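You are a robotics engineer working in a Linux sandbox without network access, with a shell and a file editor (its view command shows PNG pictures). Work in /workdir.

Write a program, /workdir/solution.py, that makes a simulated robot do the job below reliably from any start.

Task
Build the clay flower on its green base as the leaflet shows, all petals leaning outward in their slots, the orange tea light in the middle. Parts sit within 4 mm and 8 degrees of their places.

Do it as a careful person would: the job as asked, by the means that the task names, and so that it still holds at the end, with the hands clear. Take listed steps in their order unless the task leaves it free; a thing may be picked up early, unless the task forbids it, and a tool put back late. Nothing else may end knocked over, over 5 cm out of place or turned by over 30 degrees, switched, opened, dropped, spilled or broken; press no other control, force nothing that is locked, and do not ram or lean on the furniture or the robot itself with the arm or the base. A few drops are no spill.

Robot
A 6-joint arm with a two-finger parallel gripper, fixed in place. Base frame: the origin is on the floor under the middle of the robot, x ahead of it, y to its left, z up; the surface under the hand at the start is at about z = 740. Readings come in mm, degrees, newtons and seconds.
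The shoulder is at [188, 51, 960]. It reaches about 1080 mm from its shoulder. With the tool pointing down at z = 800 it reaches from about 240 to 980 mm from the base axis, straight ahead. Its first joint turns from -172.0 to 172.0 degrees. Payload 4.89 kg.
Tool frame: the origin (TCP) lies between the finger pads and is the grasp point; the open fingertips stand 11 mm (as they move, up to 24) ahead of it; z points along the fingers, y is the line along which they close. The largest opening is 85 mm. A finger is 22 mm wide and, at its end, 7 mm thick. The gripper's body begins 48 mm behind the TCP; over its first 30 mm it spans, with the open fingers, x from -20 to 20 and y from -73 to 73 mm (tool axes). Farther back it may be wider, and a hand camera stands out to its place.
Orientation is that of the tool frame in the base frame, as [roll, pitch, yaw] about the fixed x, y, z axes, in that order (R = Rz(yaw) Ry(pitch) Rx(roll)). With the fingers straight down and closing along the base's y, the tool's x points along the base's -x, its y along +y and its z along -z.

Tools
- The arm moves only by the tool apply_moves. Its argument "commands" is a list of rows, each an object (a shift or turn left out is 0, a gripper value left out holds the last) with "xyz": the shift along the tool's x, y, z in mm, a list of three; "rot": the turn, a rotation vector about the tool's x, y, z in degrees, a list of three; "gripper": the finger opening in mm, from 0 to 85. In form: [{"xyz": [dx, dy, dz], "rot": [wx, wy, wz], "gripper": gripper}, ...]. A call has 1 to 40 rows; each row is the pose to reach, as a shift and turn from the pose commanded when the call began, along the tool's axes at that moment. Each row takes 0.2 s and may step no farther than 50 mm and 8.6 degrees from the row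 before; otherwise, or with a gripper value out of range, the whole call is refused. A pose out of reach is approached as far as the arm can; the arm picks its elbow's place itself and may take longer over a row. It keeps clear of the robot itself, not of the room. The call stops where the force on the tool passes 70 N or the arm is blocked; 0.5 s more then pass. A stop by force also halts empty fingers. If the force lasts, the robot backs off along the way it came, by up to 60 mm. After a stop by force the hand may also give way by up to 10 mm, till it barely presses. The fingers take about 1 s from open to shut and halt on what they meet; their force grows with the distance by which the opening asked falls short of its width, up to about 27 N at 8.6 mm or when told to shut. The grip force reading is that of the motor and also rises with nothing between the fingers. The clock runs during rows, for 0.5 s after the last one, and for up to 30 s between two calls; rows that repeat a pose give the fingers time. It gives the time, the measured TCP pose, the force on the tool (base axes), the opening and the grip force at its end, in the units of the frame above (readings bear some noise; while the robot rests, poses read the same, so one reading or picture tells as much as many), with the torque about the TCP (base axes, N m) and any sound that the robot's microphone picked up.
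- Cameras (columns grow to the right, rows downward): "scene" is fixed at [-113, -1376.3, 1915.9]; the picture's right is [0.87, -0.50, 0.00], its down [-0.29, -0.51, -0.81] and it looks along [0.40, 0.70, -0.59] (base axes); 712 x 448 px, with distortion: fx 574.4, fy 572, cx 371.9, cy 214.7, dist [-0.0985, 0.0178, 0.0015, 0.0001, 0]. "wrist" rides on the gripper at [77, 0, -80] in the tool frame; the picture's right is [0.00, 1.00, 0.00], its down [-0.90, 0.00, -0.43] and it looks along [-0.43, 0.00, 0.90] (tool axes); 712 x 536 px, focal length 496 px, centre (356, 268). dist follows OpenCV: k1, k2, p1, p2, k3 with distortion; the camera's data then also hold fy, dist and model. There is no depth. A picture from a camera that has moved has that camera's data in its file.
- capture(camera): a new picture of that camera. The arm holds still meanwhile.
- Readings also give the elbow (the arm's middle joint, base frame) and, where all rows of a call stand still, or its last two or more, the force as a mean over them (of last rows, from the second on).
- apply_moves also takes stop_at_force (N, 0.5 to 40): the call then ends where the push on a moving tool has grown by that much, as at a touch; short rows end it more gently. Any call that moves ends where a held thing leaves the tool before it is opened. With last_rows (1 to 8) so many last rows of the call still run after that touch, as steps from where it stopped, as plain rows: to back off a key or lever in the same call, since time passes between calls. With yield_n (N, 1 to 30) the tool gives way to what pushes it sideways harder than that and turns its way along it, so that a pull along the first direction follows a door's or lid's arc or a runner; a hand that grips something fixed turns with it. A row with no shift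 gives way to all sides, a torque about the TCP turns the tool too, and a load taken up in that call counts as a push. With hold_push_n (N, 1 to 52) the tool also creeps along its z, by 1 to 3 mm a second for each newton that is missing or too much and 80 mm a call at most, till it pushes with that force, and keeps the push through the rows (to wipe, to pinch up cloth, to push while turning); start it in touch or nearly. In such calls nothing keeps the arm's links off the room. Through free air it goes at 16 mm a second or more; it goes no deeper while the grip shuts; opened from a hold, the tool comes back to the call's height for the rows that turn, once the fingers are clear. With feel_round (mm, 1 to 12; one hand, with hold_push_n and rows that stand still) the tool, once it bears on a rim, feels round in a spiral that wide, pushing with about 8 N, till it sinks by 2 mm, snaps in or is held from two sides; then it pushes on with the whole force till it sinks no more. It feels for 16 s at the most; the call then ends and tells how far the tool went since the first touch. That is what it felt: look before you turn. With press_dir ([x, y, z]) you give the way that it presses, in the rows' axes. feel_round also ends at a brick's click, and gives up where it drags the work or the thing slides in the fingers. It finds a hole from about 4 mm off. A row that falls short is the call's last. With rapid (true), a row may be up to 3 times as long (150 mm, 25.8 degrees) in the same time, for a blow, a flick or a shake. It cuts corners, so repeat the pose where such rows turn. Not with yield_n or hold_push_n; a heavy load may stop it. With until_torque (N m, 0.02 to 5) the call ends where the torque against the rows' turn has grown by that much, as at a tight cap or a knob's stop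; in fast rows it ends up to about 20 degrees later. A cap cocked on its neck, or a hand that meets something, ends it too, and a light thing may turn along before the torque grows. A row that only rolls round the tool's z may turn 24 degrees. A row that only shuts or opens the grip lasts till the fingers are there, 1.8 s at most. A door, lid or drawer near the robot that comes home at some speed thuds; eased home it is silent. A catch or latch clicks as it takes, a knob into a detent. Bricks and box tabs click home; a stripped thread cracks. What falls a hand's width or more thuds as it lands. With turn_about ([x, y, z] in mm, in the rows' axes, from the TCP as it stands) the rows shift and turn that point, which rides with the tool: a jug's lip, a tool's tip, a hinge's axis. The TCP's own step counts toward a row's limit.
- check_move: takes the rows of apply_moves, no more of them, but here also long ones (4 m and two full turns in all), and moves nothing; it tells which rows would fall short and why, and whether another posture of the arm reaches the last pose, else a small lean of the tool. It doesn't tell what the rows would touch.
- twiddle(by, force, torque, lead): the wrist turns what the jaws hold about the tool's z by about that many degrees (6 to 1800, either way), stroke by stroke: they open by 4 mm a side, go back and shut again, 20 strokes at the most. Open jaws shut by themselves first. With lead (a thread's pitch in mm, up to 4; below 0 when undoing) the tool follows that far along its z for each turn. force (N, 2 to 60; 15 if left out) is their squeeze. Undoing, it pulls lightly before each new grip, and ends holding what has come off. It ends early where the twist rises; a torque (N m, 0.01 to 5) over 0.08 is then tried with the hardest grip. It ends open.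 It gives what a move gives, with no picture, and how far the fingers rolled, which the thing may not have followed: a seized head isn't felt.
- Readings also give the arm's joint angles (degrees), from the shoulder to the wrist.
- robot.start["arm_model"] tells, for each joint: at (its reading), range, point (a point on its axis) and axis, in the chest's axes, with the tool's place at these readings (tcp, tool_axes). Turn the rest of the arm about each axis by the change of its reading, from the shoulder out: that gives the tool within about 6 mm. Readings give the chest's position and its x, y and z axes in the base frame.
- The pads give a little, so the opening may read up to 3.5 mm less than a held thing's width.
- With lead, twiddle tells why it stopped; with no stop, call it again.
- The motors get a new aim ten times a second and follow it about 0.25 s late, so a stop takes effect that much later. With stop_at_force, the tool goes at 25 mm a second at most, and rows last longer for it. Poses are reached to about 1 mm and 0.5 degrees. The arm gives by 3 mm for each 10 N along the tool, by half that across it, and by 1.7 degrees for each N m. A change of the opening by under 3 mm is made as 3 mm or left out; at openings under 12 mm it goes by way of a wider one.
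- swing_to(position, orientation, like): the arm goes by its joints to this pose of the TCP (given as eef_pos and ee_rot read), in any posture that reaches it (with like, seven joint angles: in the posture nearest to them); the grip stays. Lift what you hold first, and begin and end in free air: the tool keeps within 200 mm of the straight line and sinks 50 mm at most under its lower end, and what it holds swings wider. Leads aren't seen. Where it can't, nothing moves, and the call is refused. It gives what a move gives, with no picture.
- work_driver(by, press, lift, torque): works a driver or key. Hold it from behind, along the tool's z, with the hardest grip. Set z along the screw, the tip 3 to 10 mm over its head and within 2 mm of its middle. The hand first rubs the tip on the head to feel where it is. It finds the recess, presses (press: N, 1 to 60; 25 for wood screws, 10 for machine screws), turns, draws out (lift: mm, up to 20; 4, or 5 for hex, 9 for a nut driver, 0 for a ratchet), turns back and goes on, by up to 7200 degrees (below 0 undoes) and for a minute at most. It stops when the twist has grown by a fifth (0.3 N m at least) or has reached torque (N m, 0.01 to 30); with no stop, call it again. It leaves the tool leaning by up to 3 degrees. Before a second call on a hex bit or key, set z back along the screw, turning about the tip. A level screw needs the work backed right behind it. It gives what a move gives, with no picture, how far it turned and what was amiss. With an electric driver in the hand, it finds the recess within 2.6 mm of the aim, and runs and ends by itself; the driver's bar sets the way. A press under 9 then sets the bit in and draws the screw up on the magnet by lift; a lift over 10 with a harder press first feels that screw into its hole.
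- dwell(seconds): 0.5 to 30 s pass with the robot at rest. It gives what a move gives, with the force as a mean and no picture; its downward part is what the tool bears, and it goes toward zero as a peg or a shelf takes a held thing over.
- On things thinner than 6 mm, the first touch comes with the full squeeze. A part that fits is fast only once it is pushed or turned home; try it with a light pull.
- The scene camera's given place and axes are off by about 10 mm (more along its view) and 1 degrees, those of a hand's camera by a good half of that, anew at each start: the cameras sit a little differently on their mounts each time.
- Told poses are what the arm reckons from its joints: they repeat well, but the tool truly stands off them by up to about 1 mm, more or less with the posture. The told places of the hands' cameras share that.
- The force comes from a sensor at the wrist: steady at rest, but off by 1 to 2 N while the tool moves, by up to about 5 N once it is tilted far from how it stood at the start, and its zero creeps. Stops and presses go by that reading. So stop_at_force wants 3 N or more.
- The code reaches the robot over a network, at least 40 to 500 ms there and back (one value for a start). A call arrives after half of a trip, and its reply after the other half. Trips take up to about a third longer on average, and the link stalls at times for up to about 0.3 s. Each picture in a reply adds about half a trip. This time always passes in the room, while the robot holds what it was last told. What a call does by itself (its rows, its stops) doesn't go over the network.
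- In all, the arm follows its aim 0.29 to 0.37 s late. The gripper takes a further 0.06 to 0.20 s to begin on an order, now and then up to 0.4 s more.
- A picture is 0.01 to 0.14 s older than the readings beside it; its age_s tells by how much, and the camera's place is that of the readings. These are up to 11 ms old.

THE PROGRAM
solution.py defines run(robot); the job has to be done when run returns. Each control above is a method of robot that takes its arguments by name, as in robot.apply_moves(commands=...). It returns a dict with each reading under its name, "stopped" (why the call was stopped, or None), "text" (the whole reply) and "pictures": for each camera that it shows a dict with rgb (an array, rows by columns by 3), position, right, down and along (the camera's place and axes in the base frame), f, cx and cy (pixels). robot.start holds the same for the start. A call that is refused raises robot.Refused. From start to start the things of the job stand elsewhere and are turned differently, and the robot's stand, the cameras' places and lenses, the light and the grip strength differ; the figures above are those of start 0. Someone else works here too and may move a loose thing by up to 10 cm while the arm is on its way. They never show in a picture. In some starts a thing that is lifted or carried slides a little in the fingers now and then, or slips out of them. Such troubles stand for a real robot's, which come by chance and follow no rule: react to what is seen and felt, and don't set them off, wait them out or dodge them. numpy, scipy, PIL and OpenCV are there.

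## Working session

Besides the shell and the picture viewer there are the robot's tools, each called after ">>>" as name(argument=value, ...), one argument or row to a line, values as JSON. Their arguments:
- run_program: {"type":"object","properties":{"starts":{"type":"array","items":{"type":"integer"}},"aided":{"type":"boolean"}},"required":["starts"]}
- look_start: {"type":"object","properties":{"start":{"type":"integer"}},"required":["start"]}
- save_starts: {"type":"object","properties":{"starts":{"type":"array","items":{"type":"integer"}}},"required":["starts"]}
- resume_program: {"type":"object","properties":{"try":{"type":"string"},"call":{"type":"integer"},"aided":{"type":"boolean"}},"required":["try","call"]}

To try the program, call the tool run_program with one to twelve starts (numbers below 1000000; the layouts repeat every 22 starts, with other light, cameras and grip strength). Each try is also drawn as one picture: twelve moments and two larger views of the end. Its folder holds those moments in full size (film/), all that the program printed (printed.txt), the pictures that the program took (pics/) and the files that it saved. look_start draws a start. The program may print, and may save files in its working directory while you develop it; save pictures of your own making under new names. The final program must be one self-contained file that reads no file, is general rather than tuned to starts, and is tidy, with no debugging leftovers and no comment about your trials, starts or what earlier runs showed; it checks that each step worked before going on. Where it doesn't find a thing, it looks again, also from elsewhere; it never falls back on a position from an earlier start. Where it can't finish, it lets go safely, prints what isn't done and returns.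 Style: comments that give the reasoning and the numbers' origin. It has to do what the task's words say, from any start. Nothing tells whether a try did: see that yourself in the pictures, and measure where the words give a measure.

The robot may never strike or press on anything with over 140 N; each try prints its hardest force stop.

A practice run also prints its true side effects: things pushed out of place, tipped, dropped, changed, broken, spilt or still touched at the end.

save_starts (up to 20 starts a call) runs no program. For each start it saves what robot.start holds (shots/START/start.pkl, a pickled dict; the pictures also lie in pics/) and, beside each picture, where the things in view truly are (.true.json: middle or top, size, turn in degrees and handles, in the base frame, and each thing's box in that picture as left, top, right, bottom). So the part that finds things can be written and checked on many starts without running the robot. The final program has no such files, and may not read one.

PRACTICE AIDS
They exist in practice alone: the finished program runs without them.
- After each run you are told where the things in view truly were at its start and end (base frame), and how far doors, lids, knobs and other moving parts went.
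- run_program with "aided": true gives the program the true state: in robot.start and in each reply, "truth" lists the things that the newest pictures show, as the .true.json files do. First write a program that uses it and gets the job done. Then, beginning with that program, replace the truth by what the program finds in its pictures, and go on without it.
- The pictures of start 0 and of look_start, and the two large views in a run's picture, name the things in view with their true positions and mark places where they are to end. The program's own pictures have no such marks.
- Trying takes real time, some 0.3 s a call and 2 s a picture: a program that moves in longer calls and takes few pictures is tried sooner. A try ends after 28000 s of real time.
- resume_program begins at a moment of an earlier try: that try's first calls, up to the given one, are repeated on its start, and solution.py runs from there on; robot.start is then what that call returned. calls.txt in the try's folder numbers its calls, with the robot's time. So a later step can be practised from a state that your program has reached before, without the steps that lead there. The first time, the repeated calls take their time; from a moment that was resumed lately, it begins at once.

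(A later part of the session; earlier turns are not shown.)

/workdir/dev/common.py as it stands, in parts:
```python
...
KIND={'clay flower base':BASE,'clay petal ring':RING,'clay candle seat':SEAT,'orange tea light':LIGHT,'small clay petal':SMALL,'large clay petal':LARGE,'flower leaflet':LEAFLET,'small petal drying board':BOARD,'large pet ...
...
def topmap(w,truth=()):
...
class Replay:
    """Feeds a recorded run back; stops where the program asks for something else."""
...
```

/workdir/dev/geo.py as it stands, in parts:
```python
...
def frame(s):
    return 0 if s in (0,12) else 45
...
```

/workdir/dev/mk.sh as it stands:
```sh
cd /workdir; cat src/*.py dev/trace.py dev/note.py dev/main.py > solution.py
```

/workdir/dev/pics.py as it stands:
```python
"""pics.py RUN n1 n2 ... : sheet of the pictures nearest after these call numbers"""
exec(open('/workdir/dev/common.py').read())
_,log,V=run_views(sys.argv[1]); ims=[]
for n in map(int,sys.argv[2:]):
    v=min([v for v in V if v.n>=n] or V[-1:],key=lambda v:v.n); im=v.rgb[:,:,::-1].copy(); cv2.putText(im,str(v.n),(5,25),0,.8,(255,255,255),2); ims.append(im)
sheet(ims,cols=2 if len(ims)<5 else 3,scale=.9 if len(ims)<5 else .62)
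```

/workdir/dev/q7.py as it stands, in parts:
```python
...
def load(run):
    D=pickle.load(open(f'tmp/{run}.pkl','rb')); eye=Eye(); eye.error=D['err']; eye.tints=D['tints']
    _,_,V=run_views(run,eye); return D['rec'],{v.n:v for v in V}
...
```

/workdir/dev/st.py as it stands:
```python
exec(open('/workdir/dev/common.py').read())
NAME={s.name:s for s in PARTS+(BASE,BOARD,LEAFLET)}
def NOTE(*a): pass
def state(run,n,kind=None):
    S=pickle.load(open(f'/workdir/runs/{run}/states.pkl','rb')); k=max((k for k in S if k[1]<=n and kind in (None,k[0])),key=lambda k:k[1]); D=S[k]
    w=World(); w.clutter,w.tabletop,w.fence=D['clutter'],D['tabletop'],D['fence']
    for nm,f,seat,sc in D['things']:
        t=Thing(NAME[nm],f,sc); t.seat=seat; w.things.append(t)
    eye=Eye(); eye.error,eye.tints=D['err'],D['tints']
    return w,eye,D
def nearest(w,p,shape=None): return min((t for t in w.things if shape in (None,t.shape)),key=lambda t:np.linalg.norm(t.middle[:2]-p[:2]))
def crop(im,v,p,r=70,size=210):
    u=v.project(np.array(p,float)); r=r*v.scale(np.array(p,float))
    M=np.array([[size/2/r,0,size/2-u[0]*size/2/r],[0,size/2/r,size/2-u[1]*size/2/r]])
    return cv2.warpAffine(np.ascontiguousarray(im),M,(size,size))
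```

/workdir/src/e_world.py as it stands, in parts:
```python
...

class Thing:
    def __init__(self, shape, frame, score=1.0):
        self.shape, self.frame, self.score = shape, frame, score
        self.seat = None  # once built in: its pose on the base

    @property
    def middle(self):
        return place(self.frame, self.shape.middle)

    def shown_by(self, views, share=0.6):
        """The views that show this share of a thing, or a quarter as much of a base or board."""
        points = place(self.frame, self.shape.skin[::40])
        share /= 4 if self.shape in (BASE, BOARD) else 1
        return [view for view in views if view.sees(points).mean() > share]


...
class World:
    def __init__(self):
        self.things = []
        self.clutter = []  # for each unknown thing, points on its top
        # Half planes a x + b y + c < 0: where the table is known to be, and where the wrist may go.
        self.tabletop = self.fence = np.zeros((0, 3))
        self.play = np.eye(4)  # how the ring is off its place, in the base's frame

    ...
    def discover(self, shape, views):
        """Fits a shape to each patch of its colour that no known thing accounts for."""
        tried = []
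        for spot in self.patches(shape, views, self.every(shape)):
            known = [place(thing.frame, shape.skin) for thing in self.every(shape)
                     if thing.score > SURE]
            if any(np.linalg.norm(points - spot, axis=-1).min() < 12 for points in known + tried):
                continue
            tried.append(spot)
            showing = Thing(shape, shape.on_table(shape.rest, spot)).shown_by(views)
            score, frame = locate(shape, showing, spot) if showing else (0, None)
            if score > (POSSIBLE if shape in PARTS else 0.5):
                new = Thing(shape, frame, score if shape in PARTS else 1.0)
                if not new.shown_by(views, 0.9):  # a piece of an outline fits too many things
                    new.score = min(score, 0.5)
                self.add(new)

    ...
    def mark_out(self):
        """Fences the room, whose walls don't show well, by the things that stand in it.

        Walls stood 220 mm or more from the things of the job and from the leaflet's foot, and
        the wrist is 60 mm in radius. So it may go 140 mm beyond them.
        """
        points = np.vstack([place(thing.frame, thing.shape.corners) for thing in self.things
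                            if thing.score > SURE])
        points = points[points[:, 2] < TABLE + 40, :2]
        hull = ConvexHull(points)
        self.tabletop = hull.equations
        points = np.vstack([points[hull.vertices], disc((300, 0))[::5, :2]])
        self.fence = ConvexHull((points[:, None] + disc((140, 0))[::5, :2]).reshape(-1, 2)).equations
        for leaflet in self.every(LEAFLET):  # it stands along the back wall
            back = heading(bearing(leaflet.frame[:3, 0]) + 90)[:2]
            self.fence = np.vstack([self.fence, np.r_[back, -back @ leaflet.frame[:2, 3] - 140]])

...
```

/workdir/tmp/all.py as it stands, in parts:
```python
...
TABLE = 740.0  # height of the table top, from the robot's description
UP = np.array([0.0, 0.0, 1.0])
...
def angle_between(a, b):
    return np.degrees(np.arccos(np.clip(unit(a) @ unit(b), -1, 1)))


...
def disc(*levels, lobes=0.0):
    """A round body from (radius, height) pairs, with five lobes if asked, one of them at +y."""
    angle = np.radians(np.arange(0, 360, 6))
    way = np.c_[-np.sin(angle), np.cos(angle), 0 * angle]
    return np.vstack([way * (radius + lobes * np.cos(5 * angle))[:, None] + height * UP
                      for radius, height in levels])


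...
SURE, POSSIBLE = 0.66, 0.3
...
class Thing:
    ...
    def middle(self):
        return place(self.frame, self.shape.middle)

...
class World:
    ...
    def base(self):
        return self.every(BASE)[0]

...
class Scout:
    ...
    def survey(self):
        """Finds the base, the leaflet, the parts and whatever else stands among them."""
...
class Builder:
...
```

View /workdir/runs/024_start10/film.png

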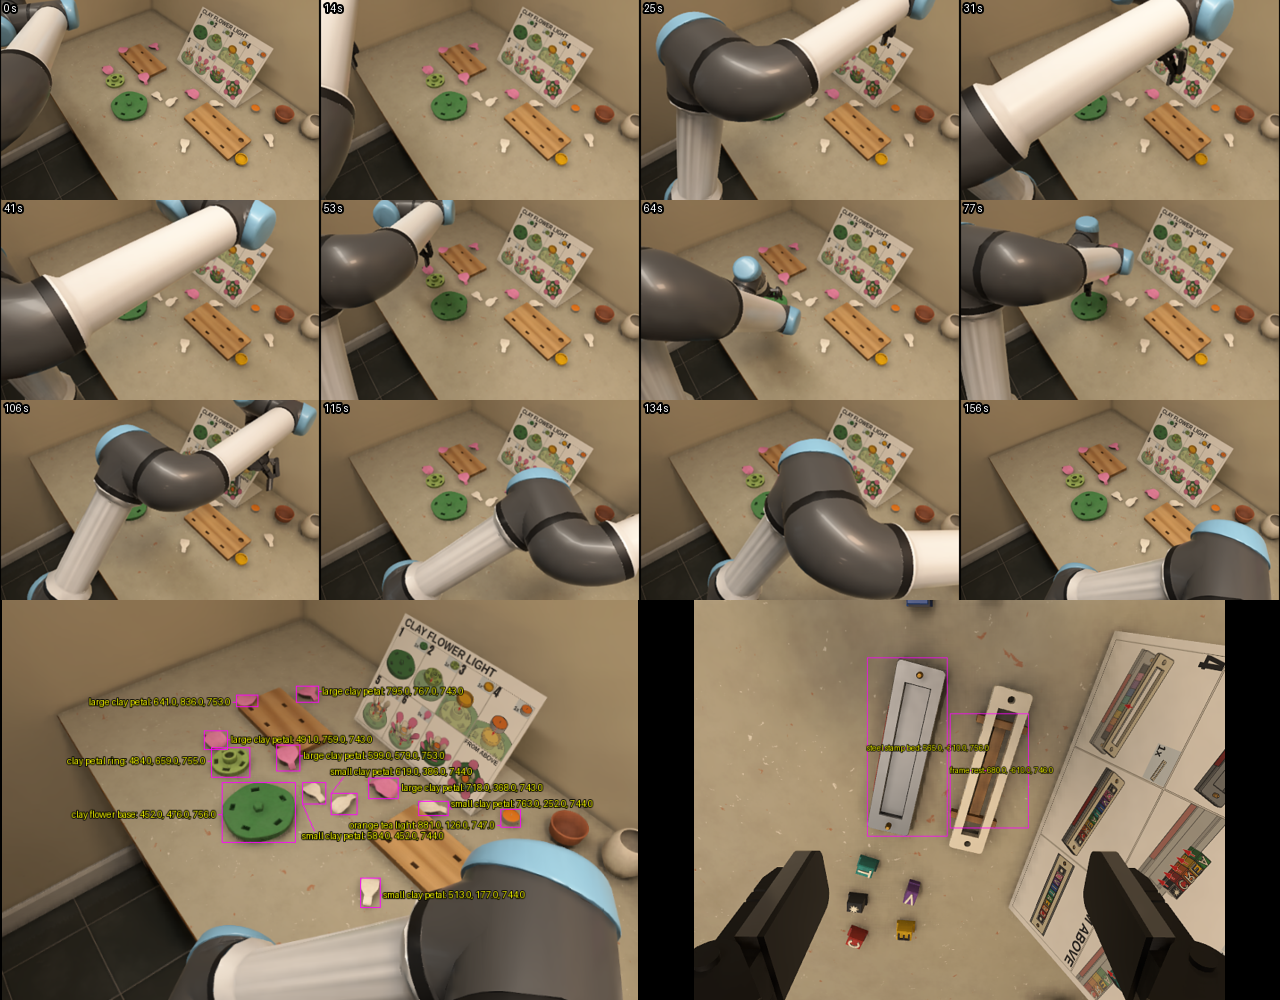

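```bash
cd /workdir; cat > dev/v4.py <<'E'
exec(open('/workdir/dev/common.py').read())
import json
for s in range(22):
    T=[]
    for f in glob.glob(f'/workdir/shots/{s}/pics/*.true.json'):
        d=json.load(open(f)); d=d if isinstance(d,list) else d.get('things',d); T+=d
    b=[t for t in T if t['name']=='clay flower base']
    if not b: print(s,'no base'); continue
    b=np.array(b[0]['centre'][:2])
    P=[(np.linalg.norm(np.array(t['centre'][:2])-b),t['name']) for t in T if t['name'] in KIND]
    O=[(np.linalg.norm(np.array(t['centre'][:2])-b).round(),t['name']) for t in T if t['name'] not in KIND and 'centre' in t]
    print(s,b,'%.0f %s'%max(P),sorted(O)[:1])
E
python3 dev/v4.py
```

```text
0 [678. -95.] 505 small clay petal []
1 [422. 567.] 450 large clay petal []
2 [495. 551.] 487 clay candle seat []
3 [482. 581.] 473 large clay petal []
4 [358. 613.] 512 small clay petal []
5 [355. 626.] 426 large clay petal []
6 [414. 507.] 502 large clay petal []
7 [477. 545.] 478 small clay petal []
8 [364. 607.] 753 clay candle seat []
9 [389. 649.] 456 clay candle seat []
10 [452. 476.] 600 small clay petal []
11 [695. 219.] 458 large clay petal []
12 [ 596. -380.] 462 clay candle seat []
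13 [484. 625.] 471 large clay petal []
14 [418. 493.] 534 large clay petal []
15 [382. 379.] 534 clay candle seat []
16 [343. 578.] 464 small clay petal []
17 [141. 604.] 668 small clay petal []
18 [421. 551.] 548 small clay petal []
19 [ 580. -148.] 514 orange tea light []
20 [665. 148.] 509 large clay petal []
21 [272. 473.] 547 clay candle seat []
```

```bash
cd /workdir; cat > dev/v5.py <<'E'
exec(open('/workdir/dev/st.py').read())
R=Replay(sys.argv[1],strict=False); b=Builder(R)
mo=World.mark_out
def m(self):
    mo(self); print(R.n,[(t.shape.name,t.middle[:2].round().tolist(),round(float(t.score),2)) for t in self.things if t.score>SURE and np.linalg.norm(t.middle-self.base.middle)>550])
World.mark_out=m
try: b.scout.survey()
except Diverged as e: print('div',e)
E
python3 dev/v5.py 024_start10; python3 dev/pics.py 024_start10 50 53 56 59 62 65
```

```text
47 [('tea light', [882.0, 127.0], 0.87), ('small petal', [798.0, -15.0], 0.87)]
53 [('tea light', [882.0, 127.0], 0.87), ('small petal', [797.0, -15.0], 0.86), ('small petal', [661.0, -540.0], 0.66)]
59 [('tea light', [882.0, 127.0], 0.87), ('small petal', [798.0, -16.0], 0.84), ('small petal', [661.0, -540.0], 0.66)]
65 [('tea light', [882.0, 127.0], 0.87), ('small petal', [798.0, -16.0], 0.84)]
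```

View /workdir/tmp/a.png

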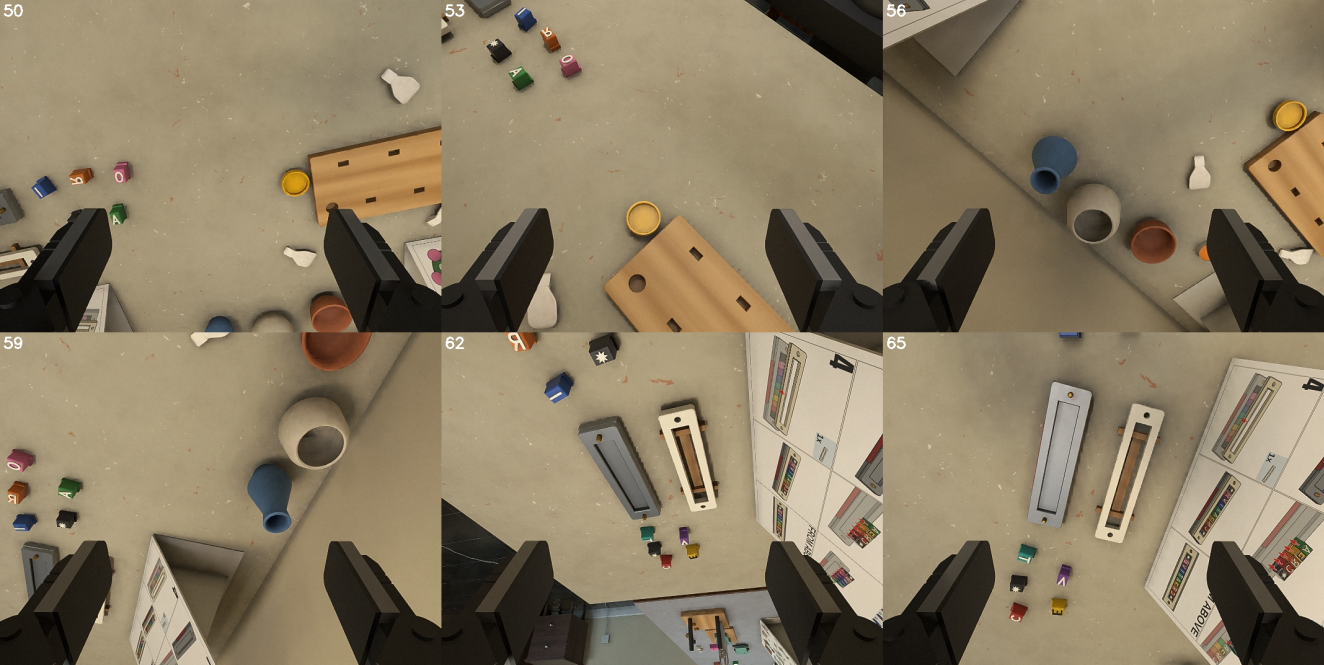

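```bash
cd /workdir; python3 - <<'E'
p='src/e_world.py'; s=open(p).read()
s=s.replace('''            if any(np.linalg.norm(points - spot, axis=-1).min() < 12 for points in known + tried):
                continue
''','''            if any(np.linalg.norm(points - spot, axis=-1).min() < 12 for points in known + tried):
                continue
            if np.linalg.norm(spot - self.base.middle) > WORKPLACE:
                continue
''')
s=s.replace('''

class Thing:''','''
# The kit lies within 760 mm of its base, and may be moved by 100. Beyond is other people's work.
WORKPLACE = 860


class Thing:''')
s=s.replace('''        # Half planes a x + b y''','''        self.ground = np.zeros((0, 2))  # corners of the area in which things have been seen
        # Half planes a x + b y''')
s=s.replace('''        points = points[points[:, 2] < TABLE + 40, :2]
        hull = ConvexHull(points)
        self.tabletop = hull.equations
        points = np.vstack([points[hull.vertices], disc((300, 0))[::5, :2]])
''','''        hull = ConvexHull(np.vstack([self.ground, points[points[:, 2] < TABLE + 40, :2]]))
        self.ground, self.tabletop = hull.points[hull.vertices], hull.equations
        points = np.vstack([self.ground, disc((300, 0))[::5, :2]])
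''')
open(p,'w').write(s)
E
sed -n 1,25p src/e_world.py; sh dev/mk.sh
```

```text
# ---------------------------------------------------------------- what is known of the table

# A right fit matches with 0.65 to 0.9. Below that, a patch may still be a part that lies in
# shade, and is kept for a closer look.
SURE, POSSIBLE = 0.66, 0.3
IN_PLACE = 0.6  # in the flower, a part matches with 0.75 or more, and an empty place with 0.5

# The kit lies within 760 mm of its base, and may be moved by 100. Beyond is other people's work.
WORKPLACE = 860


class Thing:
    def __init__(self, shape, frame, score=1.0):
        self.shape, self.frame, self.score = shape, frame, score
        self.seat = None  # once built in: its pose on the base

    @property
    def middle(self):
        return place(self.frame, self.shape.middle)

    def shown_by(self, views, share=0.6):
        """The views that show this share of a thing, or a quarter as much of a base or board."""
        points = place(self.frame, self.shape.skin[::40])
```

>>> run_program(
  starts=[10,9,11,12,14,15],
  aided=true,
)

```text
start 10: the program ran to its end; ended at 215 s after 101 calls; force stops 0; side effects: none; picture: runs/025_start10/film.png
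truly, at the start (base frame, mm): clay flower base middle [452.0, 476.0, 756.0], turned -168.0 degrees; clay petal ring middle [484.0, 659.0, 755.0], turned -118.0 degrees; clay candle seat middle [635.0, -4.0, 751.0], turned 62.0 degrees; orange tea light middle [881.0, 126.0, 747.0], turned 48.0 degrees; large clay petal middle [641.0, 836.0, 753.0], turned 128.0 degrees; large clay petal middle [718.0, 368.0, 743.0], turned -162.0 degrees; large clay petal middle [599.0, 579.0, 753.0], turned -16.0 degrees; large clay petal middle [491.0, 759.0, 743.0], turned -172.0 degrees; large clay petal middle [795.0, 767.0, 743.0], turned 3.0 degrees; small clay petal middle [619.0, 386.0, 744.0], turned 97.0 degrees; small clay petal middle [584.0, 452.0, 744.0], turned -1.0 degrees; small clay petal middle [763.0, 252.0, 744.0], turned 40.0 degrees; small clay petal middle [797.0, -15.0, 744.0], turned -37.0 degrees; small clay petal middle [513.0, 177.0, 744.0], turned -48.0 degrees
truly, at the end (base frame, mm): clay candle seat middle [635.0, -4.0, 751.0], turned 62.0 degrees; large clay petal middle [641.0, 836.0, 753.0], turned 128.0 degrees; large clay petal middle [718.0, 368.0, 743.0], turned -162.0 degrees; large clay petal middle [599.0, 579.0, 753.0], turned -16.0 degrees; large clay petal middle [491.0, 759.0, 743.0], turned -172.0 degrees; large clay petal middle [795.0, 767.0, 743.0], turned 3.0 degrees; small clay petal middle [619.0, 386.0, 744.0], turned 97.0 degrees; small clay petal middle [584.0, 452.0, 744.0], turned -1.0 degrees; small clay petal middle [797.0, -15.0, 744.0], turned -37.0 degrees; small clay petal middle [513.0, 177.0, 744.0], turned -48.0 degrees; small petal drying board middle [664.0, 152.0, 750.0], turned -90.0 degrees; pinch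 pot middle [935.0, 20.0, 763.0], turned -90.0 degrees; letter block middle [550.0, -285.0, 756.0], turned -99.0 degrees; letter block middle [625.0, -320.0, 756.0], turned 86.0 degrees; coil pot middle [965.0, -100.0, 782.0], turned -90.0 degrees; bud vase middle [945.0, -210.0, 800.0], turned -90.0 degrees
Not done: there is no way to grip a candle seat.
Not built in: 1 x candle seat
Not built in: 1 x tea light
Not built in: 5 x small petal
Not built in: 5 x large petal

start 9: the program ran to its end; ended at 1150 s after 515 calls; force stops 0; side effects: none; picture: runs/025_start9/film.png
truly, at the start (base frame, mm): clay flower base middle [389.0, 649.0, 756.0], turned -58.0 degrees; clay petal ring middle [155.0, 693.0, 755.0], turned -50.0 degrees; clay candle seat middle [713.0, 328.0, 751.0], turned 105.0 degrees; orange tea light middle [553.0, 374.0, 747.0], turned -132.0 degrees; large clay petal middle [320.0, 985.0, 743.0], turned 148.0 degrees; large clay petal middle [101.0, 898.0, 743.0], turned -29.0 degrees; large clay petal middle [34.0, 735.0, 743.0], turned 73.0 degrees; large clay petal middle [438.0, 838.0, 743.0], turned 19.0 degrees; large clay petal middle [261.0, 519.0, 743.0], turned -137.0 degrees; small clay petal middle [547.0, 665.0, 744.0], turned 115.0 degrees; small clay petal middle [513.0, 487.0, 744.0], turned -108.0 degrees; small clay petal middle [668.0, 640.0, 744.0], turned -123.0 degrees; small clay petal middle [533.0, 731.0, 744.0], turned -150.0 degrees; small clay petal middle [796.0, 650.0, 744.0], turned 21.0 degrees; small petal drying board middle [644.0, 506.0, 750.0], turned -45.0 degrees
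truly, at the end (base frame, mm): clay flower base middle [389.0, 649.0, 756.0], turned -58.0 degrees; clay petal ring middle [388.0, 648.0, 776.0], turned -57.0 degrees; clay candle seat middle [388.0, 647.0, 793.0], turned 151.0 degrees; orange tea light middle [388.0, 648.0, 805.0], turned -115.0 degrees; large clay petal middle [450.0, 597.0, 772.0], turned -130.0 degrees; large clay petal middle [308.0, 653.0, 772.0], turned 86.0 degrees; large clay petal middle [368.0, 726.0, 772.0], turned 14.0 degrees; large clay petal middle [359.0, 573.0, 772.0], turned 158.0 degrees; large clay petal middle [456.0, 691.0, 772.0], turned -58.0 degrees; small clay petal middle [354.0, 677.0, 791.0], turned 51.0 degrees; small clay petal middle [433.0, 646.0, 791.0], turned -93.0 degrees; small clay petal middle [400.0, 604.0, 791.0], turned -165.0 degrees; small clay petal middle [405.0, 690.0, 791.0], turned -21.0 degrees; small clay petal middle [350.0, 624.0, 791.0], turned 123.0 degrees; large petal drying board middle [262.0, 888.0, 750.0], turned -45.0 degrees; flower leaflet middle [634.0, 867.0, 873.0], turned -45.0 degrees

start 11: the program ran to its end; ended at 874 s after 452 calls; force stops 0; side effects: none; picture: runs/025_start11/film.png
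truly, at the start (base frame, mm): clay flower base middle [695.0, 219.0, 756.0], turned -52.0 degrees; clay petal ring middle [471.0, 191.0, 755.0], turned -128.0 degrees; clay candle seat middle [868.0, -21.0, 751.0], turned 122.0 degrees; orange tea light middle [762.0, 363.0, 747.0], turned -111.0 degrees; large clay petal middle [413.0, 440.0, 743.0], turned -59.0 degrees; large clay petal middle [593.0, 343.0, 753.0], turned 11.0 degrees; large clay petal middle [666.0, 627.0, 743.0], turned 36.0 degrees; large clay petal middle [573.0, 660.0, 743.0], turned 60.0 degrees; large clay petal middle [398.0, 281.0, 743.0], turned -55.0 degrees; small clay petal middle [720.0, -75.0, 744.0], turned -119.0 degrees; small clay petal middle [1043.0, -51.0, 744.0], turned 105.0 degrees; small clay petal middle [598.0, 49.0, 744.0], turned 47.0 degrees; small clay petal middle [888.0, -76.0, 744.0], turned 33.0 degrees; small clay petal middle [1037.0, 124.0, 744.0], turned 118.0 degrees; large petal drying board middle [548.0, 469.0, 750.0], turned -48.0 degrees
truly, at the end (base frame, mm): clay flower base middle [695.0, 219.0, 756.0], turned -52.0 degrees; clay petal ring middle [695.0, 218.0, 776.0], turned -124.0 degrees; clay candle seat middle [694.0, 219.0, 793.0], turned 131.0 degrees; orange tea light middle [694.0, 218.0, 805.0], turned -116.0 degrees; large clay petal middle [672.0, 141.0, 772.0], turned 164.0 degrees; large clay petal middle [757.0, 268.0, 772.0], turned -52.0 degrees; large clay petal middle [614.0, 215.0, 772.0], turned 92.0 degrees; large clay petal middle [666.0, 294.0, 772.0], turned 20.0 degrees; large clay petal middle [761.0, 174.0, 772.0], turned -124.0 degrees; small clay petal middle [740.0, 220.0, 791.0], turned -88.0 degrees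; small clay petal middle [659.0, 190.0, 791.0], turned 128.0 degrees; small clay petal middle [707.0, 262.0, 791.0], turned -16.0 degrees; small clay petal middle [711.0, 176.0, 791.0], turned -160.0 degrees; small clay petal middle [657.0, 243.0, 791.0], turned 56.0 degrees; small petal drying board middle [927.0, 82.0, 750.0], turned -45.0 degrees; flower leaflet middle [951.0, 390.0, 873.0], turned -41.0 degrees

start 12: the program ran to its end; ended at 1068 s after 528 calls; force stops 0; side effects: none; picture: runs/025_start12/film.png
truly, at the start (base frame, mm): clay flower base middle [596.0, -380.0, 756.0], turned 102.0 degrees; clay petal ring middle [485.0, -203.0, 755.0], turned -73.0 degrees; clay candle seat middle [616.0, -842.0, 751.0], turned 148.0 degrees; orange tea light middle [760.0, -481.0, 747.0], turned 98.0 degrees; large clay petal middle [458.0, 21.0, 743.0], turned 113.0 degrees; large clay petal middle [345.0, -132.0, 743.0], turned 151.0 degrees; large clay petal middle [787.0, -42.0, 743.0], turned 110.0 degrees; large clay petal middle [742.0, -294.0, 743.0], turned 118.0 degrees; large clay petal middle [503.0, -72.0, 743.0], turned 88.0 degrees; small clay petal middle [427.0, -342.0, 744.0], turned -81.0 degrees; small clay petal middle [751.0, -420.0, 744.0], turned -141.0 degrees; small clay petal middle [768.0, -636.0, 744.0], turned 82.0 degrees; small clay petal middle [350.0, -477.0, 744.0], turned 3.0 degrees; small clay petal middle [529.0, -555.0, 744.0], turned -106.0 degrees
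truly, at the end (base frame, mm): clay flower base middle [597.0, -380.0, 756.0], turned 102.0 degrees; clay petal ring middle [598.0, -380.0, 776.0], turned -114.0 degrees; clay candle seat middle [598.0, -380.0, 793.0], turned -16.0 degrees; orange tea light middle [599.0, -380.0, 805.0], turned 99.0 degrees; large clay petal middle [519.0, -397.0, 772.0], turned 102.0 degrees; large clay petal middle [590.0, -460.0, 772.0], turned 174.0 degrees; large clay petal middle [652.0, -320.0, 772.0], turned -42.0 degrees; large clay petal middle [671.0, -412.0, 772.0], turned -114.0 degrees; large clay petal middle [558.0, -310.0, 772.0], turned 30.0 degrees; small clay petal middle [621.0, -419.0, 791.0], turned -150.0 degrees; small clay petal middle [642.0, -371.0, 791.0], turned -78.0 degrees; small clay petal middle [557.0, -362.0, 791.0], turned 66.0 degrees; small clay petal middle [603.0, -335.0, 791.0], turned -6.0 degrees; small clay petal middle [569.0, -414.0, 791.0], turned 138.0 degrees; small petal drying board middle [663.0, -647.0, 750.0], turned -90.0 degrees; flower leaflet middle [910.0, -369.0, 873.0], turned -91.0 degrees

start 14: the program ran to its end; ended at 1523 s after 655 calls; force stops 0; side effects: none; picture: runs/025_start14/film.png
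truly, at the start (base frame, mm): clay flower base middle [418.0, 493.0, 756.0], turned -124.0 degrees; clay petal ring middle [221.0, 644.0, 755.0], turned 133.0 degrees; clay candle seat middle [643.0, 191.0, 751.0], turned 144.0 degrees; orange tea light middle [499.0, 328.0, 747.0], turned 64.0 degrees; large clay petal middle [547.0, 731.0, 743.0], turned -70.0 degrees; large clay petal middle [410.0, 885.0, 743.0], turned -91.0 degrees; large clay petal middle [122.0, 721.0, 743.0], turned 43.0 degrees; large clay petal middle [143.0, 951.0, 743.0], turned -63.0 degrees; large clay petal middle [461.0, 678.0, 743.0], turned 58.0 degrees; small clay petal middle [811.0, 640.0, 744.0], turned 160.0 degrees; small clay petal middle [535.0, 580.0, 744.0], turned 133.0 degrees; small clay petal middle [844.0, 202.0, 744.0], turned -134.0 degrees; small clay petal middle [589.0, 679.0, 744.0], turned 12.0 degrees; small clay petal middle [487.0, 264.0, 744.0], turned -114.0 degrees; small petal drying board middle [715.0, 436.0, 750.0], turned -45.0 degrees
truly, at the end (base frame, mm): clay flower base middle [418.0, 493.0, 756.0], turned -124.0 degrees; clay petal ring middle [418.0, 494.0, 776.0], turned 92.0 degrees; clay candle seat middle [417.0, 494.0, 793.0], turned 167.0 degrees; orange tea light middle [417.0, 494.0, 805.0], turned 84.0 degrees; large clay petal middle [547.0, 731.0, 743.0], turned -70.0 degrees; large clay petal middle [410.0, 885.0, 743.0], turned -91.0 degrees; large clay petal middle [122.0, 721.0, 743.0], turned 43.0 degrees; large clay petal middle [143.0, 951.0, 743.0], turned -63.0 degrees; large clay petal middle [461.0, 678.0, 743.0], turned 58.0 degrees; small clay petal middle [463.0, 496.0, 791.0], turned -88.0 degrees; small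 clay petal middle [430.0, 538.0, 791.0], turned -16.0 degrees; small clay petal middle [844.0, 202.0, 744.0], turned -134.0 degrees; small clay petal middle [524.0, 600.0, 744.0], turned -2.0 degrees; small clay petal middle [380.0, 519.0, 791.0], turned 56.0 degrees; flower leaflet middle [636.0, 863.0, 873.0], turned -46.0 degrees; small petal drying board middle [715.0, 436.0, 750.0], turned -45.0 degrees
Not done: a small petal won't go into its place.
Not built in: 2 x small petal
Not built in: 5 x large petal

start 15: the program ran to its end; ended at 819 s after 396 calls; force stops 0; side effects: none; picture: runs/025_start15/film.png
truly, at the start (base frame, mm): clay flower base middle [382.0, 379.0, 756.0], turned 137.0 degrees; clay petal ring middle [306.0, 583.0, 755.0], turned -144.0 degrees; clay candle seat middle [872.0, 167.0, 751.0], turned 133.0 degrees; orange tea light middle [807.0, 500.0, 747.0], turned -136.0 degrees; large clay petal middle [156.0, 752.0, 743.0], turned 83.0 degrees; large clay petal middle [419.0, 541.0, 743.0], turned 68.0 degrees; large clay petal middle [554.0, 530.0, 743.0], turned 11.0 degrees; large clay petal middle [461.0, 740.0, 753.0], turned 82.0 degrees; large clay petal middle [169.0, 608.0, 743.0], turned 88.0 degrees; small clay petal middle [509.0, 267.0, 744.0], turned -96.0 degrees; small clay petal middle [481.0, 575.0, 744.0], turned 120.0 degrees; small clay petal middle [503.0, 472.0, 744.0], turned -56.0 degrees; small clay petal middle [573.0, 224.0, 744.0], turned 173.0 degrees; small clay petal middle [697.0, 197.0, 744.0], turned 11.0 degrees; small petal drying board middle [715.0, 365.0, 750.0], turned -45.0 degrees; large petal drying board middle [361.0, 735.0, 750.0], turned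 -43.0 degrees
truly, at the end (base frame, mm): clay flower base middle [382.0, 379.0, 756.0], turned 137.0 degrees; clay petal ring middle [384.0, 381.0, 776.0], turned -151.0 degrees; clay candle seat middle [384.0, 380.0, 793.0], turned 173.0 degrees; orange tea light middle [384.0, 380.0, 805.0], turned -130.0 degrees; large clay petal middle [329.0, 322.0, 772.0], turned 137.0 degrees; large clay petal middle [394.0, 460.0, 772.0], turned -7.0 degrees; large clay petal middle [462.0, 395.0, 772.0], turned -79.0 degrees; large clay petal middle [311.0, 415.0, 772.0], turned 65.0 degrees; large clay petal middle [422.0, 310.0, 772.0], turned -151.0 degrees; small clay petal middle [362.0, 420.0, 791.0], turned 29.0 degrees; small clay petal middle [378.0, 336.0, 791.0], turned 173.0 degrees; small clay petal middle [415.0, 413.0, 791.0], turned -43.0 degrees; small clay petal middle [340.0, 372.0, 791.0], turned 101.0 degrees; small clay petal middle [424.0, 361.0, 791.0], turned -115.0 degrees; small petal drying board middle [715.0, 365.0, 750.0], turned -45.0 degrees; large petal drying board middle [361.0, 735.0, 750.0], turned -43.0 degrees
```

```bash
cd /workdir; cat runs/025_start10/dbg.txt | cut -c1-400; python3 dev/rep.py 025_start9 025_start11 025_start12 025_start15; grep -E "^#|ALERT|dropped" runs/025_start14/dbg.txt | cut -c1-150 | tail -62; cat > dev/v1.py <<'E'
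exec(open('/workdir/dev/st.py').read())
w,eye,D=state('025_start10',85,'handle')
for t in w.things:
  if np.linalg.norm(t.middle[:2]-(635,-4))<200: print(t.shape.name,t.middle,'%.2f'%t.score,'tilt %.0f'%angle_between(t.frame[:3,2],UP), t.seat is not None)
for c in w.clutter: print('clutter',c.min(0),c.max(0))
cv2.imwrite('tmp/a.png',topmap(w))
E
python3 dev/v1.py
```

```text
#56 t112 survey ([1, 1, 1, 1, 4, 5, 2, 1], 'calib', [0.2, 4.9, -5.1, -0.7, 0.2, -0.0], 'unsure', [('small petal', [619.0, 387.0], 0.5), ('tea light', [531.0, -344.0], 0.35), ('tea light', [549.0, -352.0], 0.56), ('small petal', [1018.0, -92.0], 0.37), ('large petal', [566.0, -284.0], 0.36)])
#62 t130 choose ('ring', [484.0, 660.0, 756.0], 'tilt', '0', 'score 0.75')
   before [ 0.18 -0.22  0.  ] 0.73
#68 t145 take True toll 0.0 cost 0.24 lean 0 cam 0.0 width 35.4/36.0 open 55
   held fit: d [ 1.06 -0.53 -1.01] rot [ 0.31  0.37 -0.04] edge 0.64>0.87 score 0.87 w 36.0
   there 0.96 [ 0.01 -0.08  0.  ] 
   insert (0, 0) [-0.07  0.12  1.3 ] [-1.13  0.18  1.7 ]
#77 t164 build_in 1
   base [ 0.26 -0.21 -0.08] 0.90
   ring [ 0.52 -0.07  0.01] 0.86
   parts ri 0.73/0.7/0
#82 t170 inspect 
#88 t184 choose ('candle seat', [636.0, -4.0, 751.0], 'tilt', '0', 'score 0.92')
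   ALERT stuck there is no way to grip a candle seat
#94 t197 choose ('candle seat', [636.0, -4.0, 751.0], 'tilt', '0', 'score 0.87')
   ALERT stuck there is no way to grip a candle seat
#100 t210 choose ('candle seat', [636.0, -5.0, 751.0], 'tilt', '0', 'score 0.80')
   ALERT stuck there is no way to grip a candle seat
== 025_start9 #43 t67 survey ([1, 1, 1, 1, 5, 5, 2, 1], 'calib', [-3.8, -3.3, 1.7, 0.0, 0
  #47 ring held fit: d [ 0.11 -0.43  3.18] rot [ 0.24  0.52 -3.32] edge 0.40>0.86 score 0.86 w 34.8
  #265 small petal    ALERT drag [  0. -60.   0.] [ 0.17 -0.09  1.01] 30.000000000000004
  #265 small petal    ALERT dragged [ -0.03 -60.29 -11.69] [-0.6  1.4  2.7]
  #423 t944 take False toll 0.0 cost 1.56 lean 60 cam 0.9 width 51.7/72.4 open 72
  moves 5 blind 0 printed: 
  moved []
== 025_start11 #51 t82 survey ([1, 1, 1, 1, 5, 5, 2, 1], 'calib', [-0.1, 1.4, 4.0, 0.1, 0.
  #244 t461 search ('small petal', array([1043.81,  -50.61,  742.56]))
  #256 t481 search ('small petal', array([1036.86,  123.95,  744.07]))
  #266 t503 search ('small petal', array([1036.39,  124.15,  744.07]))
  #272 t515 choose ('small petal', [1036.0, 124.0, 744.0], 'tilt', '72', 'score 0.67')
  #429 large petal held fit: d [ 2.9   0.06 -3.56] rot [0.38 1.56 0.06] edge 0.64>0.74 score 0.72 w 52.1
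  #429 large petal insert (0, 0) [-0.64  1.34  3.92] [-1.01  2.44  1.4 ]
  #429 large petal insert (0, 0) [-0.29  1.18  3.96] [-1.48  3.16  1.3 ]
  #429 large petal insert (0, 0) [-0.52  1.11  3.99] [-0.68  0.53  1.  ]
  moves 1 blind 2 printed: 
  moved []
== 025_start12 #52 t91 survey ([1, 1, 1, 1, 5, 5, 2, 1], 'calib', [-2.7, -5.4, 20.8, -0.3,
  #58 ring    #64 F [-0.6, 0.4, 0.1] stopped in row 6: the held thing left the tool; the commanded pose is now the measured one | 
  #58 ring    dropped [ 484.7 -203.4  830.6]
  #70 t127 search ('ring', array([ 484.7, -203.4,  740. ]))
  #103 candle seat held fit: d [-1.53  0.1   0.32] rot [-0.04  6.06 -0.1 ] edge 0.50>0.94 score 0.94 w 46.8
  #256 small petal insert (0, 0) [ 0.28  1.16 10.28] [-0.73  1.34  0.1 ]
  #482 large petal held fit: d [ 1.48 -1.32 -5.06] rot [ 4.67 -0.18 -2.66] edge 0.47>0.78 score 0.76 w 51.7
  #482 large petal insert (0, 0) [-0.16  0.33 14.76] [0.33 0.96 0.6 ]
  #482 large petal insert (0, 2) [-0.72  1.52  4.48] [-1.08 -0.06  1.3 ]
  #482 large petal insert (0, -2) [ 0.35 -0.48 15.53] [-0.74  2.29  1.5 ]
  #482 large petal insert (0, -2) [-0.88  0.2  14.76] [0.63 3.45 1.7 ]
  #482 large petal insert (0, -2) [-0.79 -0.76 14.61] [0.66 3.9  2.  ]
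  #482 large petal held fit: d [-0.95 -1.57  0.9 ] rot [ 5.23  1.5  -3.  ] edge 0.58>0.74 score 0.73 w 50.8
  #482 large petal insert (0, 0) [-0.05  0.04  3.25] [ 0.52 -0.3   0.8 ]
  moves 4 blind 2 printed: 
  moved []
== 025_start15 #47 t73 survey ([1, 1, 1, 1, 5, 5, 2, 1], 'calib', [-0.4, 3.7, 1.9, -0.3, 0
  #186 small petal held fit: d [-1.11 -1.15  0.54] rot [ 3.62 -0.93  1.96] edge 0.63>0.88 score 0.88 w 35.6
  #212 small petal held fit: d [-0.04  1.   -0.11] rot [-3.97 -0.25 -2.5 ] edge 0.79>0.88 score 0.88 w 35.6
  #373 large petal held fit: d [ 0.04  0.85 -1.18] rot [-3.23 -2.53 -1.39] edge 0.55>0.90 score 0.90 w 51.6
  moves 0 blind 0 printed: 
  moved []
#269 t625 choose ('small petal', [524.0, 600.0, 744.0], 'tilt', '72', 'score 0.82')
#275 t641 take True toll 0.0 cost 0.48 lean 30 cam 0.5 width 36.1/36.0 open 56
#279 t650 build_in HOLDING
#285 t669 set_down ([524.0, 601.0, 746.0], {'tolerance': inf})
#292 t679 inspect 
#298 t691 choose ('small petal', [524.0, 601.0, 744.0], 'tilt', '72', 'score 0.81')
#305 t709 take True toll 0.0 cost 0.48 lean 30 cam 0.5 width 36.1/35.6 open 56
#309 t718 build_in HOLDING
#315 t736 set_down ([523.0, 601.0, 745.0], {'tolerance': inf})
#322 t746 inspect 
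#328 t758 choose ('small petal', [523.0, 602.0, 744.0], 'tilt', '72', 'score 0.78')
#335 t777 take True toll 0.5 cost 2.09 lean 0 cam 0.0 width 16.0/16.1 open 36
#341 t791 set_down ([525.0, 599.0, 744.0], {'tolerance': 12})
#348 t803 choose ('small petal', [526.0, 603.0, 744.0], 'tilt', '72', 'score 0.82')
#354 t821 take True toll 1.0 cost 2.15 lean 7 cam 0.0 width 41.5/40.9 open 61
#360 t835 set_down ([525.0, 600.0, 744.0], {'tolerance': 12})
#367 t848 choose ('small petal', [524.0, 601.0, 744.0], 'tilt', '72', 'score 0.82')
#373 t867 take True toll 1.0 cost 2.20 lean 7 cam 0.0 width 41.5/41.5 open 61
#379 t882 set_down ([524.0, 600.0, 744.0], {'tolerance': 12})
#386 t894 choose ('small petal', [525.0, 599.0, 744.0], 'tilt', '72', 'score 0.78')
#393 t912 take True toll 0.5 cost 2.10 lean 0 cam 0.0 width 16.0/16.1 open 36
#399 t927 set_down ([525.0, 600.0, 751.0], {'tolerance': 12})
#406 t939 choose ('small petal', [525.0, 601.0, 744.0], 'tilt', '72', 'score 0.83')
#412 t956 take True toll 1.0 cost 2.15 lean 7 cam -0.0 width 41.5/40.9 open 61
#418 t971 set_down ([525.0, 599.0, 744.0], {'tolerance': 12})
#426 t985 choose ('small petal', [524.0, 599.0, 744.0], 'tilt', '72', 'score 0.81')
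#432 t1004 take True toll 1.0 cost 2.20 lean 7 cam -0.0 width 41.5/41.5 open 61
#438 t1019 set_down ([525.0, 600.0, 744.0], {'tolerance': 12})
#444 t1030 choose ('small petal', [525.0, 599.0, 744.0], 'tilt', '72', 'score 0.78')
#451 t1048 take True toll 0.0 cost 0.27 lean 0 cam 0.0 width 36.1/35.6 open 56
#457 t1063 set_down ([525.0, 600.0, 744.0], {'tolerance': 12})
#464 t1075 choose ('small petal', [524.0, 600.0, 744.0], 'tilt', '72', 'score 0.79')
   dropped [513.3 578.5 814.9]
#477 t1103 inspect 
#483 t1116 search ('small petal', array([513.3, 578.5, 740. ]))
#490 t1132 choose ('small petal', [520.0, 594.0, 744.0], 'tilt', '72', 'score 0.85')
#496 t1148 take True toll 1.0 cost 2.15 lean 7 cam 0.0 width 41.5/40.9 open 61
#502 t1163 set_down ([525.0, 600.0, 744.0], {'tolerance': 12})
#509 t1175 choose ('small petal', [524.0, 599.0, 744.0], 'tilt', '72', 'score 0.76')
#516 t1196 take True toll 1.0 cost 2.20 lean 7 cam 0.0 width 41.5/41.5 open 61
#522 t1211 set_down ([525.0, 600.0, 744.0], {'tolerance': 12})
#529 t1224 choose ('small petal', [525.0, 599.0, 744.0], 'tilt', '72', 'score 0.85')
#535 t1241 take True toll 0.0 cost 0.27 lean 0 cam -0.0 width 36.1/35.6 open 56
#541 t1256 set_down ([525.0, 599.0, 744.0], {'tolerance': 12})
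#547 t1267 choose ('small petal', [525.0, 600.0, 744.0], 'tilt', '72', 'score 0.82')
#553 t1284 take True toll 0.5 cost 2.09 lean 0 cam 0.0 width 16.0/16.1 open 36
#559 t1298 set_down ([524.0, 600.0, 744.0], {'tolerance': 12})
#566 t1310 choose ('small petal', [526.0, 603.0, 743.0], 'tilt', '73', 'score 0.76')
#573 t1329 take True toll 0.0 cost 0.41 lean 0 cam 0.0 width 36.1/35.6 open 56
#579 t1342 set_down ([526.0, 601.0, 747.0], {'tolerance': 12})
#584 t1351 choose ('small petal', [525.0, 601.0, 744.0], 'tilt', '72', 'score 0.82')
#590 t1369 take True toll 1.0 cost 2.15 lean 7 cam 0.0 width 41.5/40.9 open 61
#596 t1384 set_down ([525.0, 600.0, 744.0], {'tolerance': 12})
#603 t1396 choose ('small petal', [525.0, 601.0, 744.0], 'tilt', '72', 'score 0.79')
#609 t1414 take True toll 1.0 cost 2.20 lean 7 cam 0.0 width 41.5/41.5 open 61
#615 t1430 set_down ([525.0, 601.0, 744.0], {'tolerance': 12})
#622 t1441 choose ('small petal', [525.0, 600.0, 744.0], 'tilt', '72', 'score 0.78')
#629 t1460 take True toll 0.5 cost 2.10 lean 0 cam -0.0 width 16.0/16.1 open 36
#635 t1475 set_down ([525.0, 600.0, 744.0], {'tolerance': 12})
#642 t1487 choose ('small petal', [527.0, 603.0, 744.0], 'tilt', '72', 'score 0.83')
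#648 t1504 take True toll 1.0 cost 2.15 lean 7 cam 0.0 width 41.5/40.9 open 61
#654 t1518 set_down ([524.0, 600.0, 744.0], {'tolerance': 12})
drying board [665.57 106.93 750.  ] 1.00 tilt 0 False
candle seat [636.43  -4.29 751.  ] 0.71 tilt 0 False
small petal [799.34 -14.48 743.24] 0.86 tilt 73 False
clutter [582.47 366.56 755.  ] [642.47 406.56 895.  ]
clutter [907.24 -23.44 755.  ] [995.24  60.56 865.  ]
clutter [ 781.61 -469.35  755.  ] [ 853.61 -393.35  895.  ]
clutter [ 524.82 -460.76  755.  ] [ 568.82 -408.76  805.  ]
clutter [ 529.68 -311.29  755.  ] [ 573.68 -267.29  805.  ]
clutter [ 607.09 -356.05  755.  ] [ 647.09 -304.05  845.  ]
clutter [ 530.49 -311.87  755.  ] [ 574.49 -263.87  815.  ]
clutter [ 602.16 -439.83  755.  ] [ 642.16 -375.83  805.  ]
clutter [ 523.47 -460.31  755.  ] [ 567.47 -404.31  805.  ]
clutter [ 595.12 -425.44  755.  ] [ 639.12 -377.44  805.  ]
clutter [ 600.36 -346.38  755.  ] [ 644.36 -302.38  805.  ]
clutter [ 910.96 -269.17  755.  ] [1014.96 -165.17  895.  ]
clutter [ 516.48 -315.42  755.  ] [ 572.48 -267.42  895.  ]
clutter [ 931.02 -150.    755.  ] [1031.02  -58.    875.  ]
clutter [ 989.11 -143.63  755.  ] [1033.11  -59.63  845.  ]
clutter [ 913.59 -295.06  755.  ] [1173.59 -163.06  895.  ]
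clutter [ 930.71 -147.54  755.  ] [1006.71  -59.54  875.  ]
clutter [903.89 -18.07 755.  ] [995.89  65.93 845.  ]
```

```bash
cd /workdir; sed -n '/^#2[0-9][0-9] /,/^#335/p' runs/025_start14/dbg.txt | cut -c1-150 | tail -62;  python3 dev/pics.py 025_start14 249 279 309 292
```

```text
#205 t474 choose ('small petal', [487.0, 265.0, 744.0], 'tilt', '72', 'score 0.87')
   before [0.1  0.02 0.06] 0.87
   #211 F [-0.4, -0.1, -1.8] stopped in row 5: the held thing left the tool; the commanded pose is now the measured one | 
   dropped [510.8 253.9 805.7]
#217 t502 search ('small petal', array([510.8, 253.9, 740. ]))
#224 t516 choose ('small petal', [490.0, 264.0, 744.0], 'tilt', '72', 'score 0.88')
   before [-0.19  0.23  0.69] 0.90
#230 t534 take True toll 0.0 cost 0.78 lean 45 cam 0.7 width 36.1/36.0 open 56
   held fit: d [-0.15  0.21 -0.64] rot [-0.35  0.56  0.16] edge 0.85>0.90 score 0.90 w 36.0
   there 0.77 [ 0.19 -0.24  0.  ] 
   insert (0, 0) [ 0.51 -0.55  0.58] [-1.05 -0.58  0.3 ]
#239 t559 build_in 6
   base [ 0.21 -0.04 -0.02] 0.84
   ring [ 0.52  0.1  -0.14] 0.86
   parts ca 0.77/1.2/0 te 0.90/0.4/0 sm 0.92/0.7/0 sm 0.93/0.7/0 sm 0.87/1.0/0
#244 t568 inspect 
#250 t583 choose ('small petal', [588.0, 680.0, 744.0], 'tilt', '72', 'score 0.70')
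   before [-0.07  0.01  0.04] 0.89
#256 t598 take True toll 0.0 cost 0.38 lean 5 cam 0.1 width 36.1/35.6 open 56
#262 t613 set_down ([524.0, 600.0, 744.0], {'tolerance': 12})
#269 t625 choose ('small petal', [524.0, 600.0, 744.0], 'tilt', '72', 'score 0.82')
   before [-0.13  0.09  0.27] 0.86
#275 t641 take True toll 0.0 cost 0.48 lean 30 cam 0.5 width 36.1/36.0 open 56
   held fit: d [ 0.07  1.09 -1.85] rot [-4.6   0.96 -1.15] edge 0.59>0.88 score 0.88 w 35.6
   there 0.63 [ 0.29 -0.23  0.  ] 
#279 t650 build_in HOLDING
#285 t669 set_down ([524.0, 601.0, 746.0], {'tolerance': inf})
   base [ 0.24  0.16 -0.22] 0.86
   ring [0.48 0.09 0.22] 0.85
   parts ca 0.76/1.0/0 te 0.90/0.3/0 sm 0.91/0.7/0 sm 0.93/0.6/0 sm 0.87/1.0/0
#292 t679 inspect 
#298 t691 choose ('small petal', [524.0, 601.0, 744.0], 'tilt', '72', 'score 0.81')
   before [-0.37 -0.05 -0.14] 0.86
#305 t709 take True toll 0.0 cost 0.48 lean 30 cam 0.5 width 36.1/35.6 open 56
   held fit: d [ 0.49  0.52 -1.83] rot [-3.58  1.43 -1.59] edge 0.72>0.88 score 0.88 w 35.6
   there 0.61 [ 0.23 -0.06  0.  ] 
#309 t718 build_in HOLDING
   #315 F [0.9, 0.5, -1.3] None | out of reach, approached as far as the arm can: row 3 (row 3: joint 3 at its end (1 is at the shoulder); short by 7.
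#315 t736 set_down ([523.0, 601.0, 745.0], {'tolerance': inf})
   base [ 0.03  0.16 -0.01] 0.84
   ring [ 0.49  0.08 -0.07] 0.87
   parts ca 0.77/0.9/0 te 0.90/0.2/0 sm 0.91/0.5/0 sm 0.93/0.5/0 sm 0.88/0.9/0
#322 t746 inspect 
#328 t758 choose ('small petal', [523.0, 602.0, 744.0], 'tilt', '72', 'score 0.78')
   before [-0.39 -0.17 -0.53] 0.85
#335 t777 take True toll 0.5 cost 2.09 lean 0 cam 0.0 width 16.0/16.1 open 36
```

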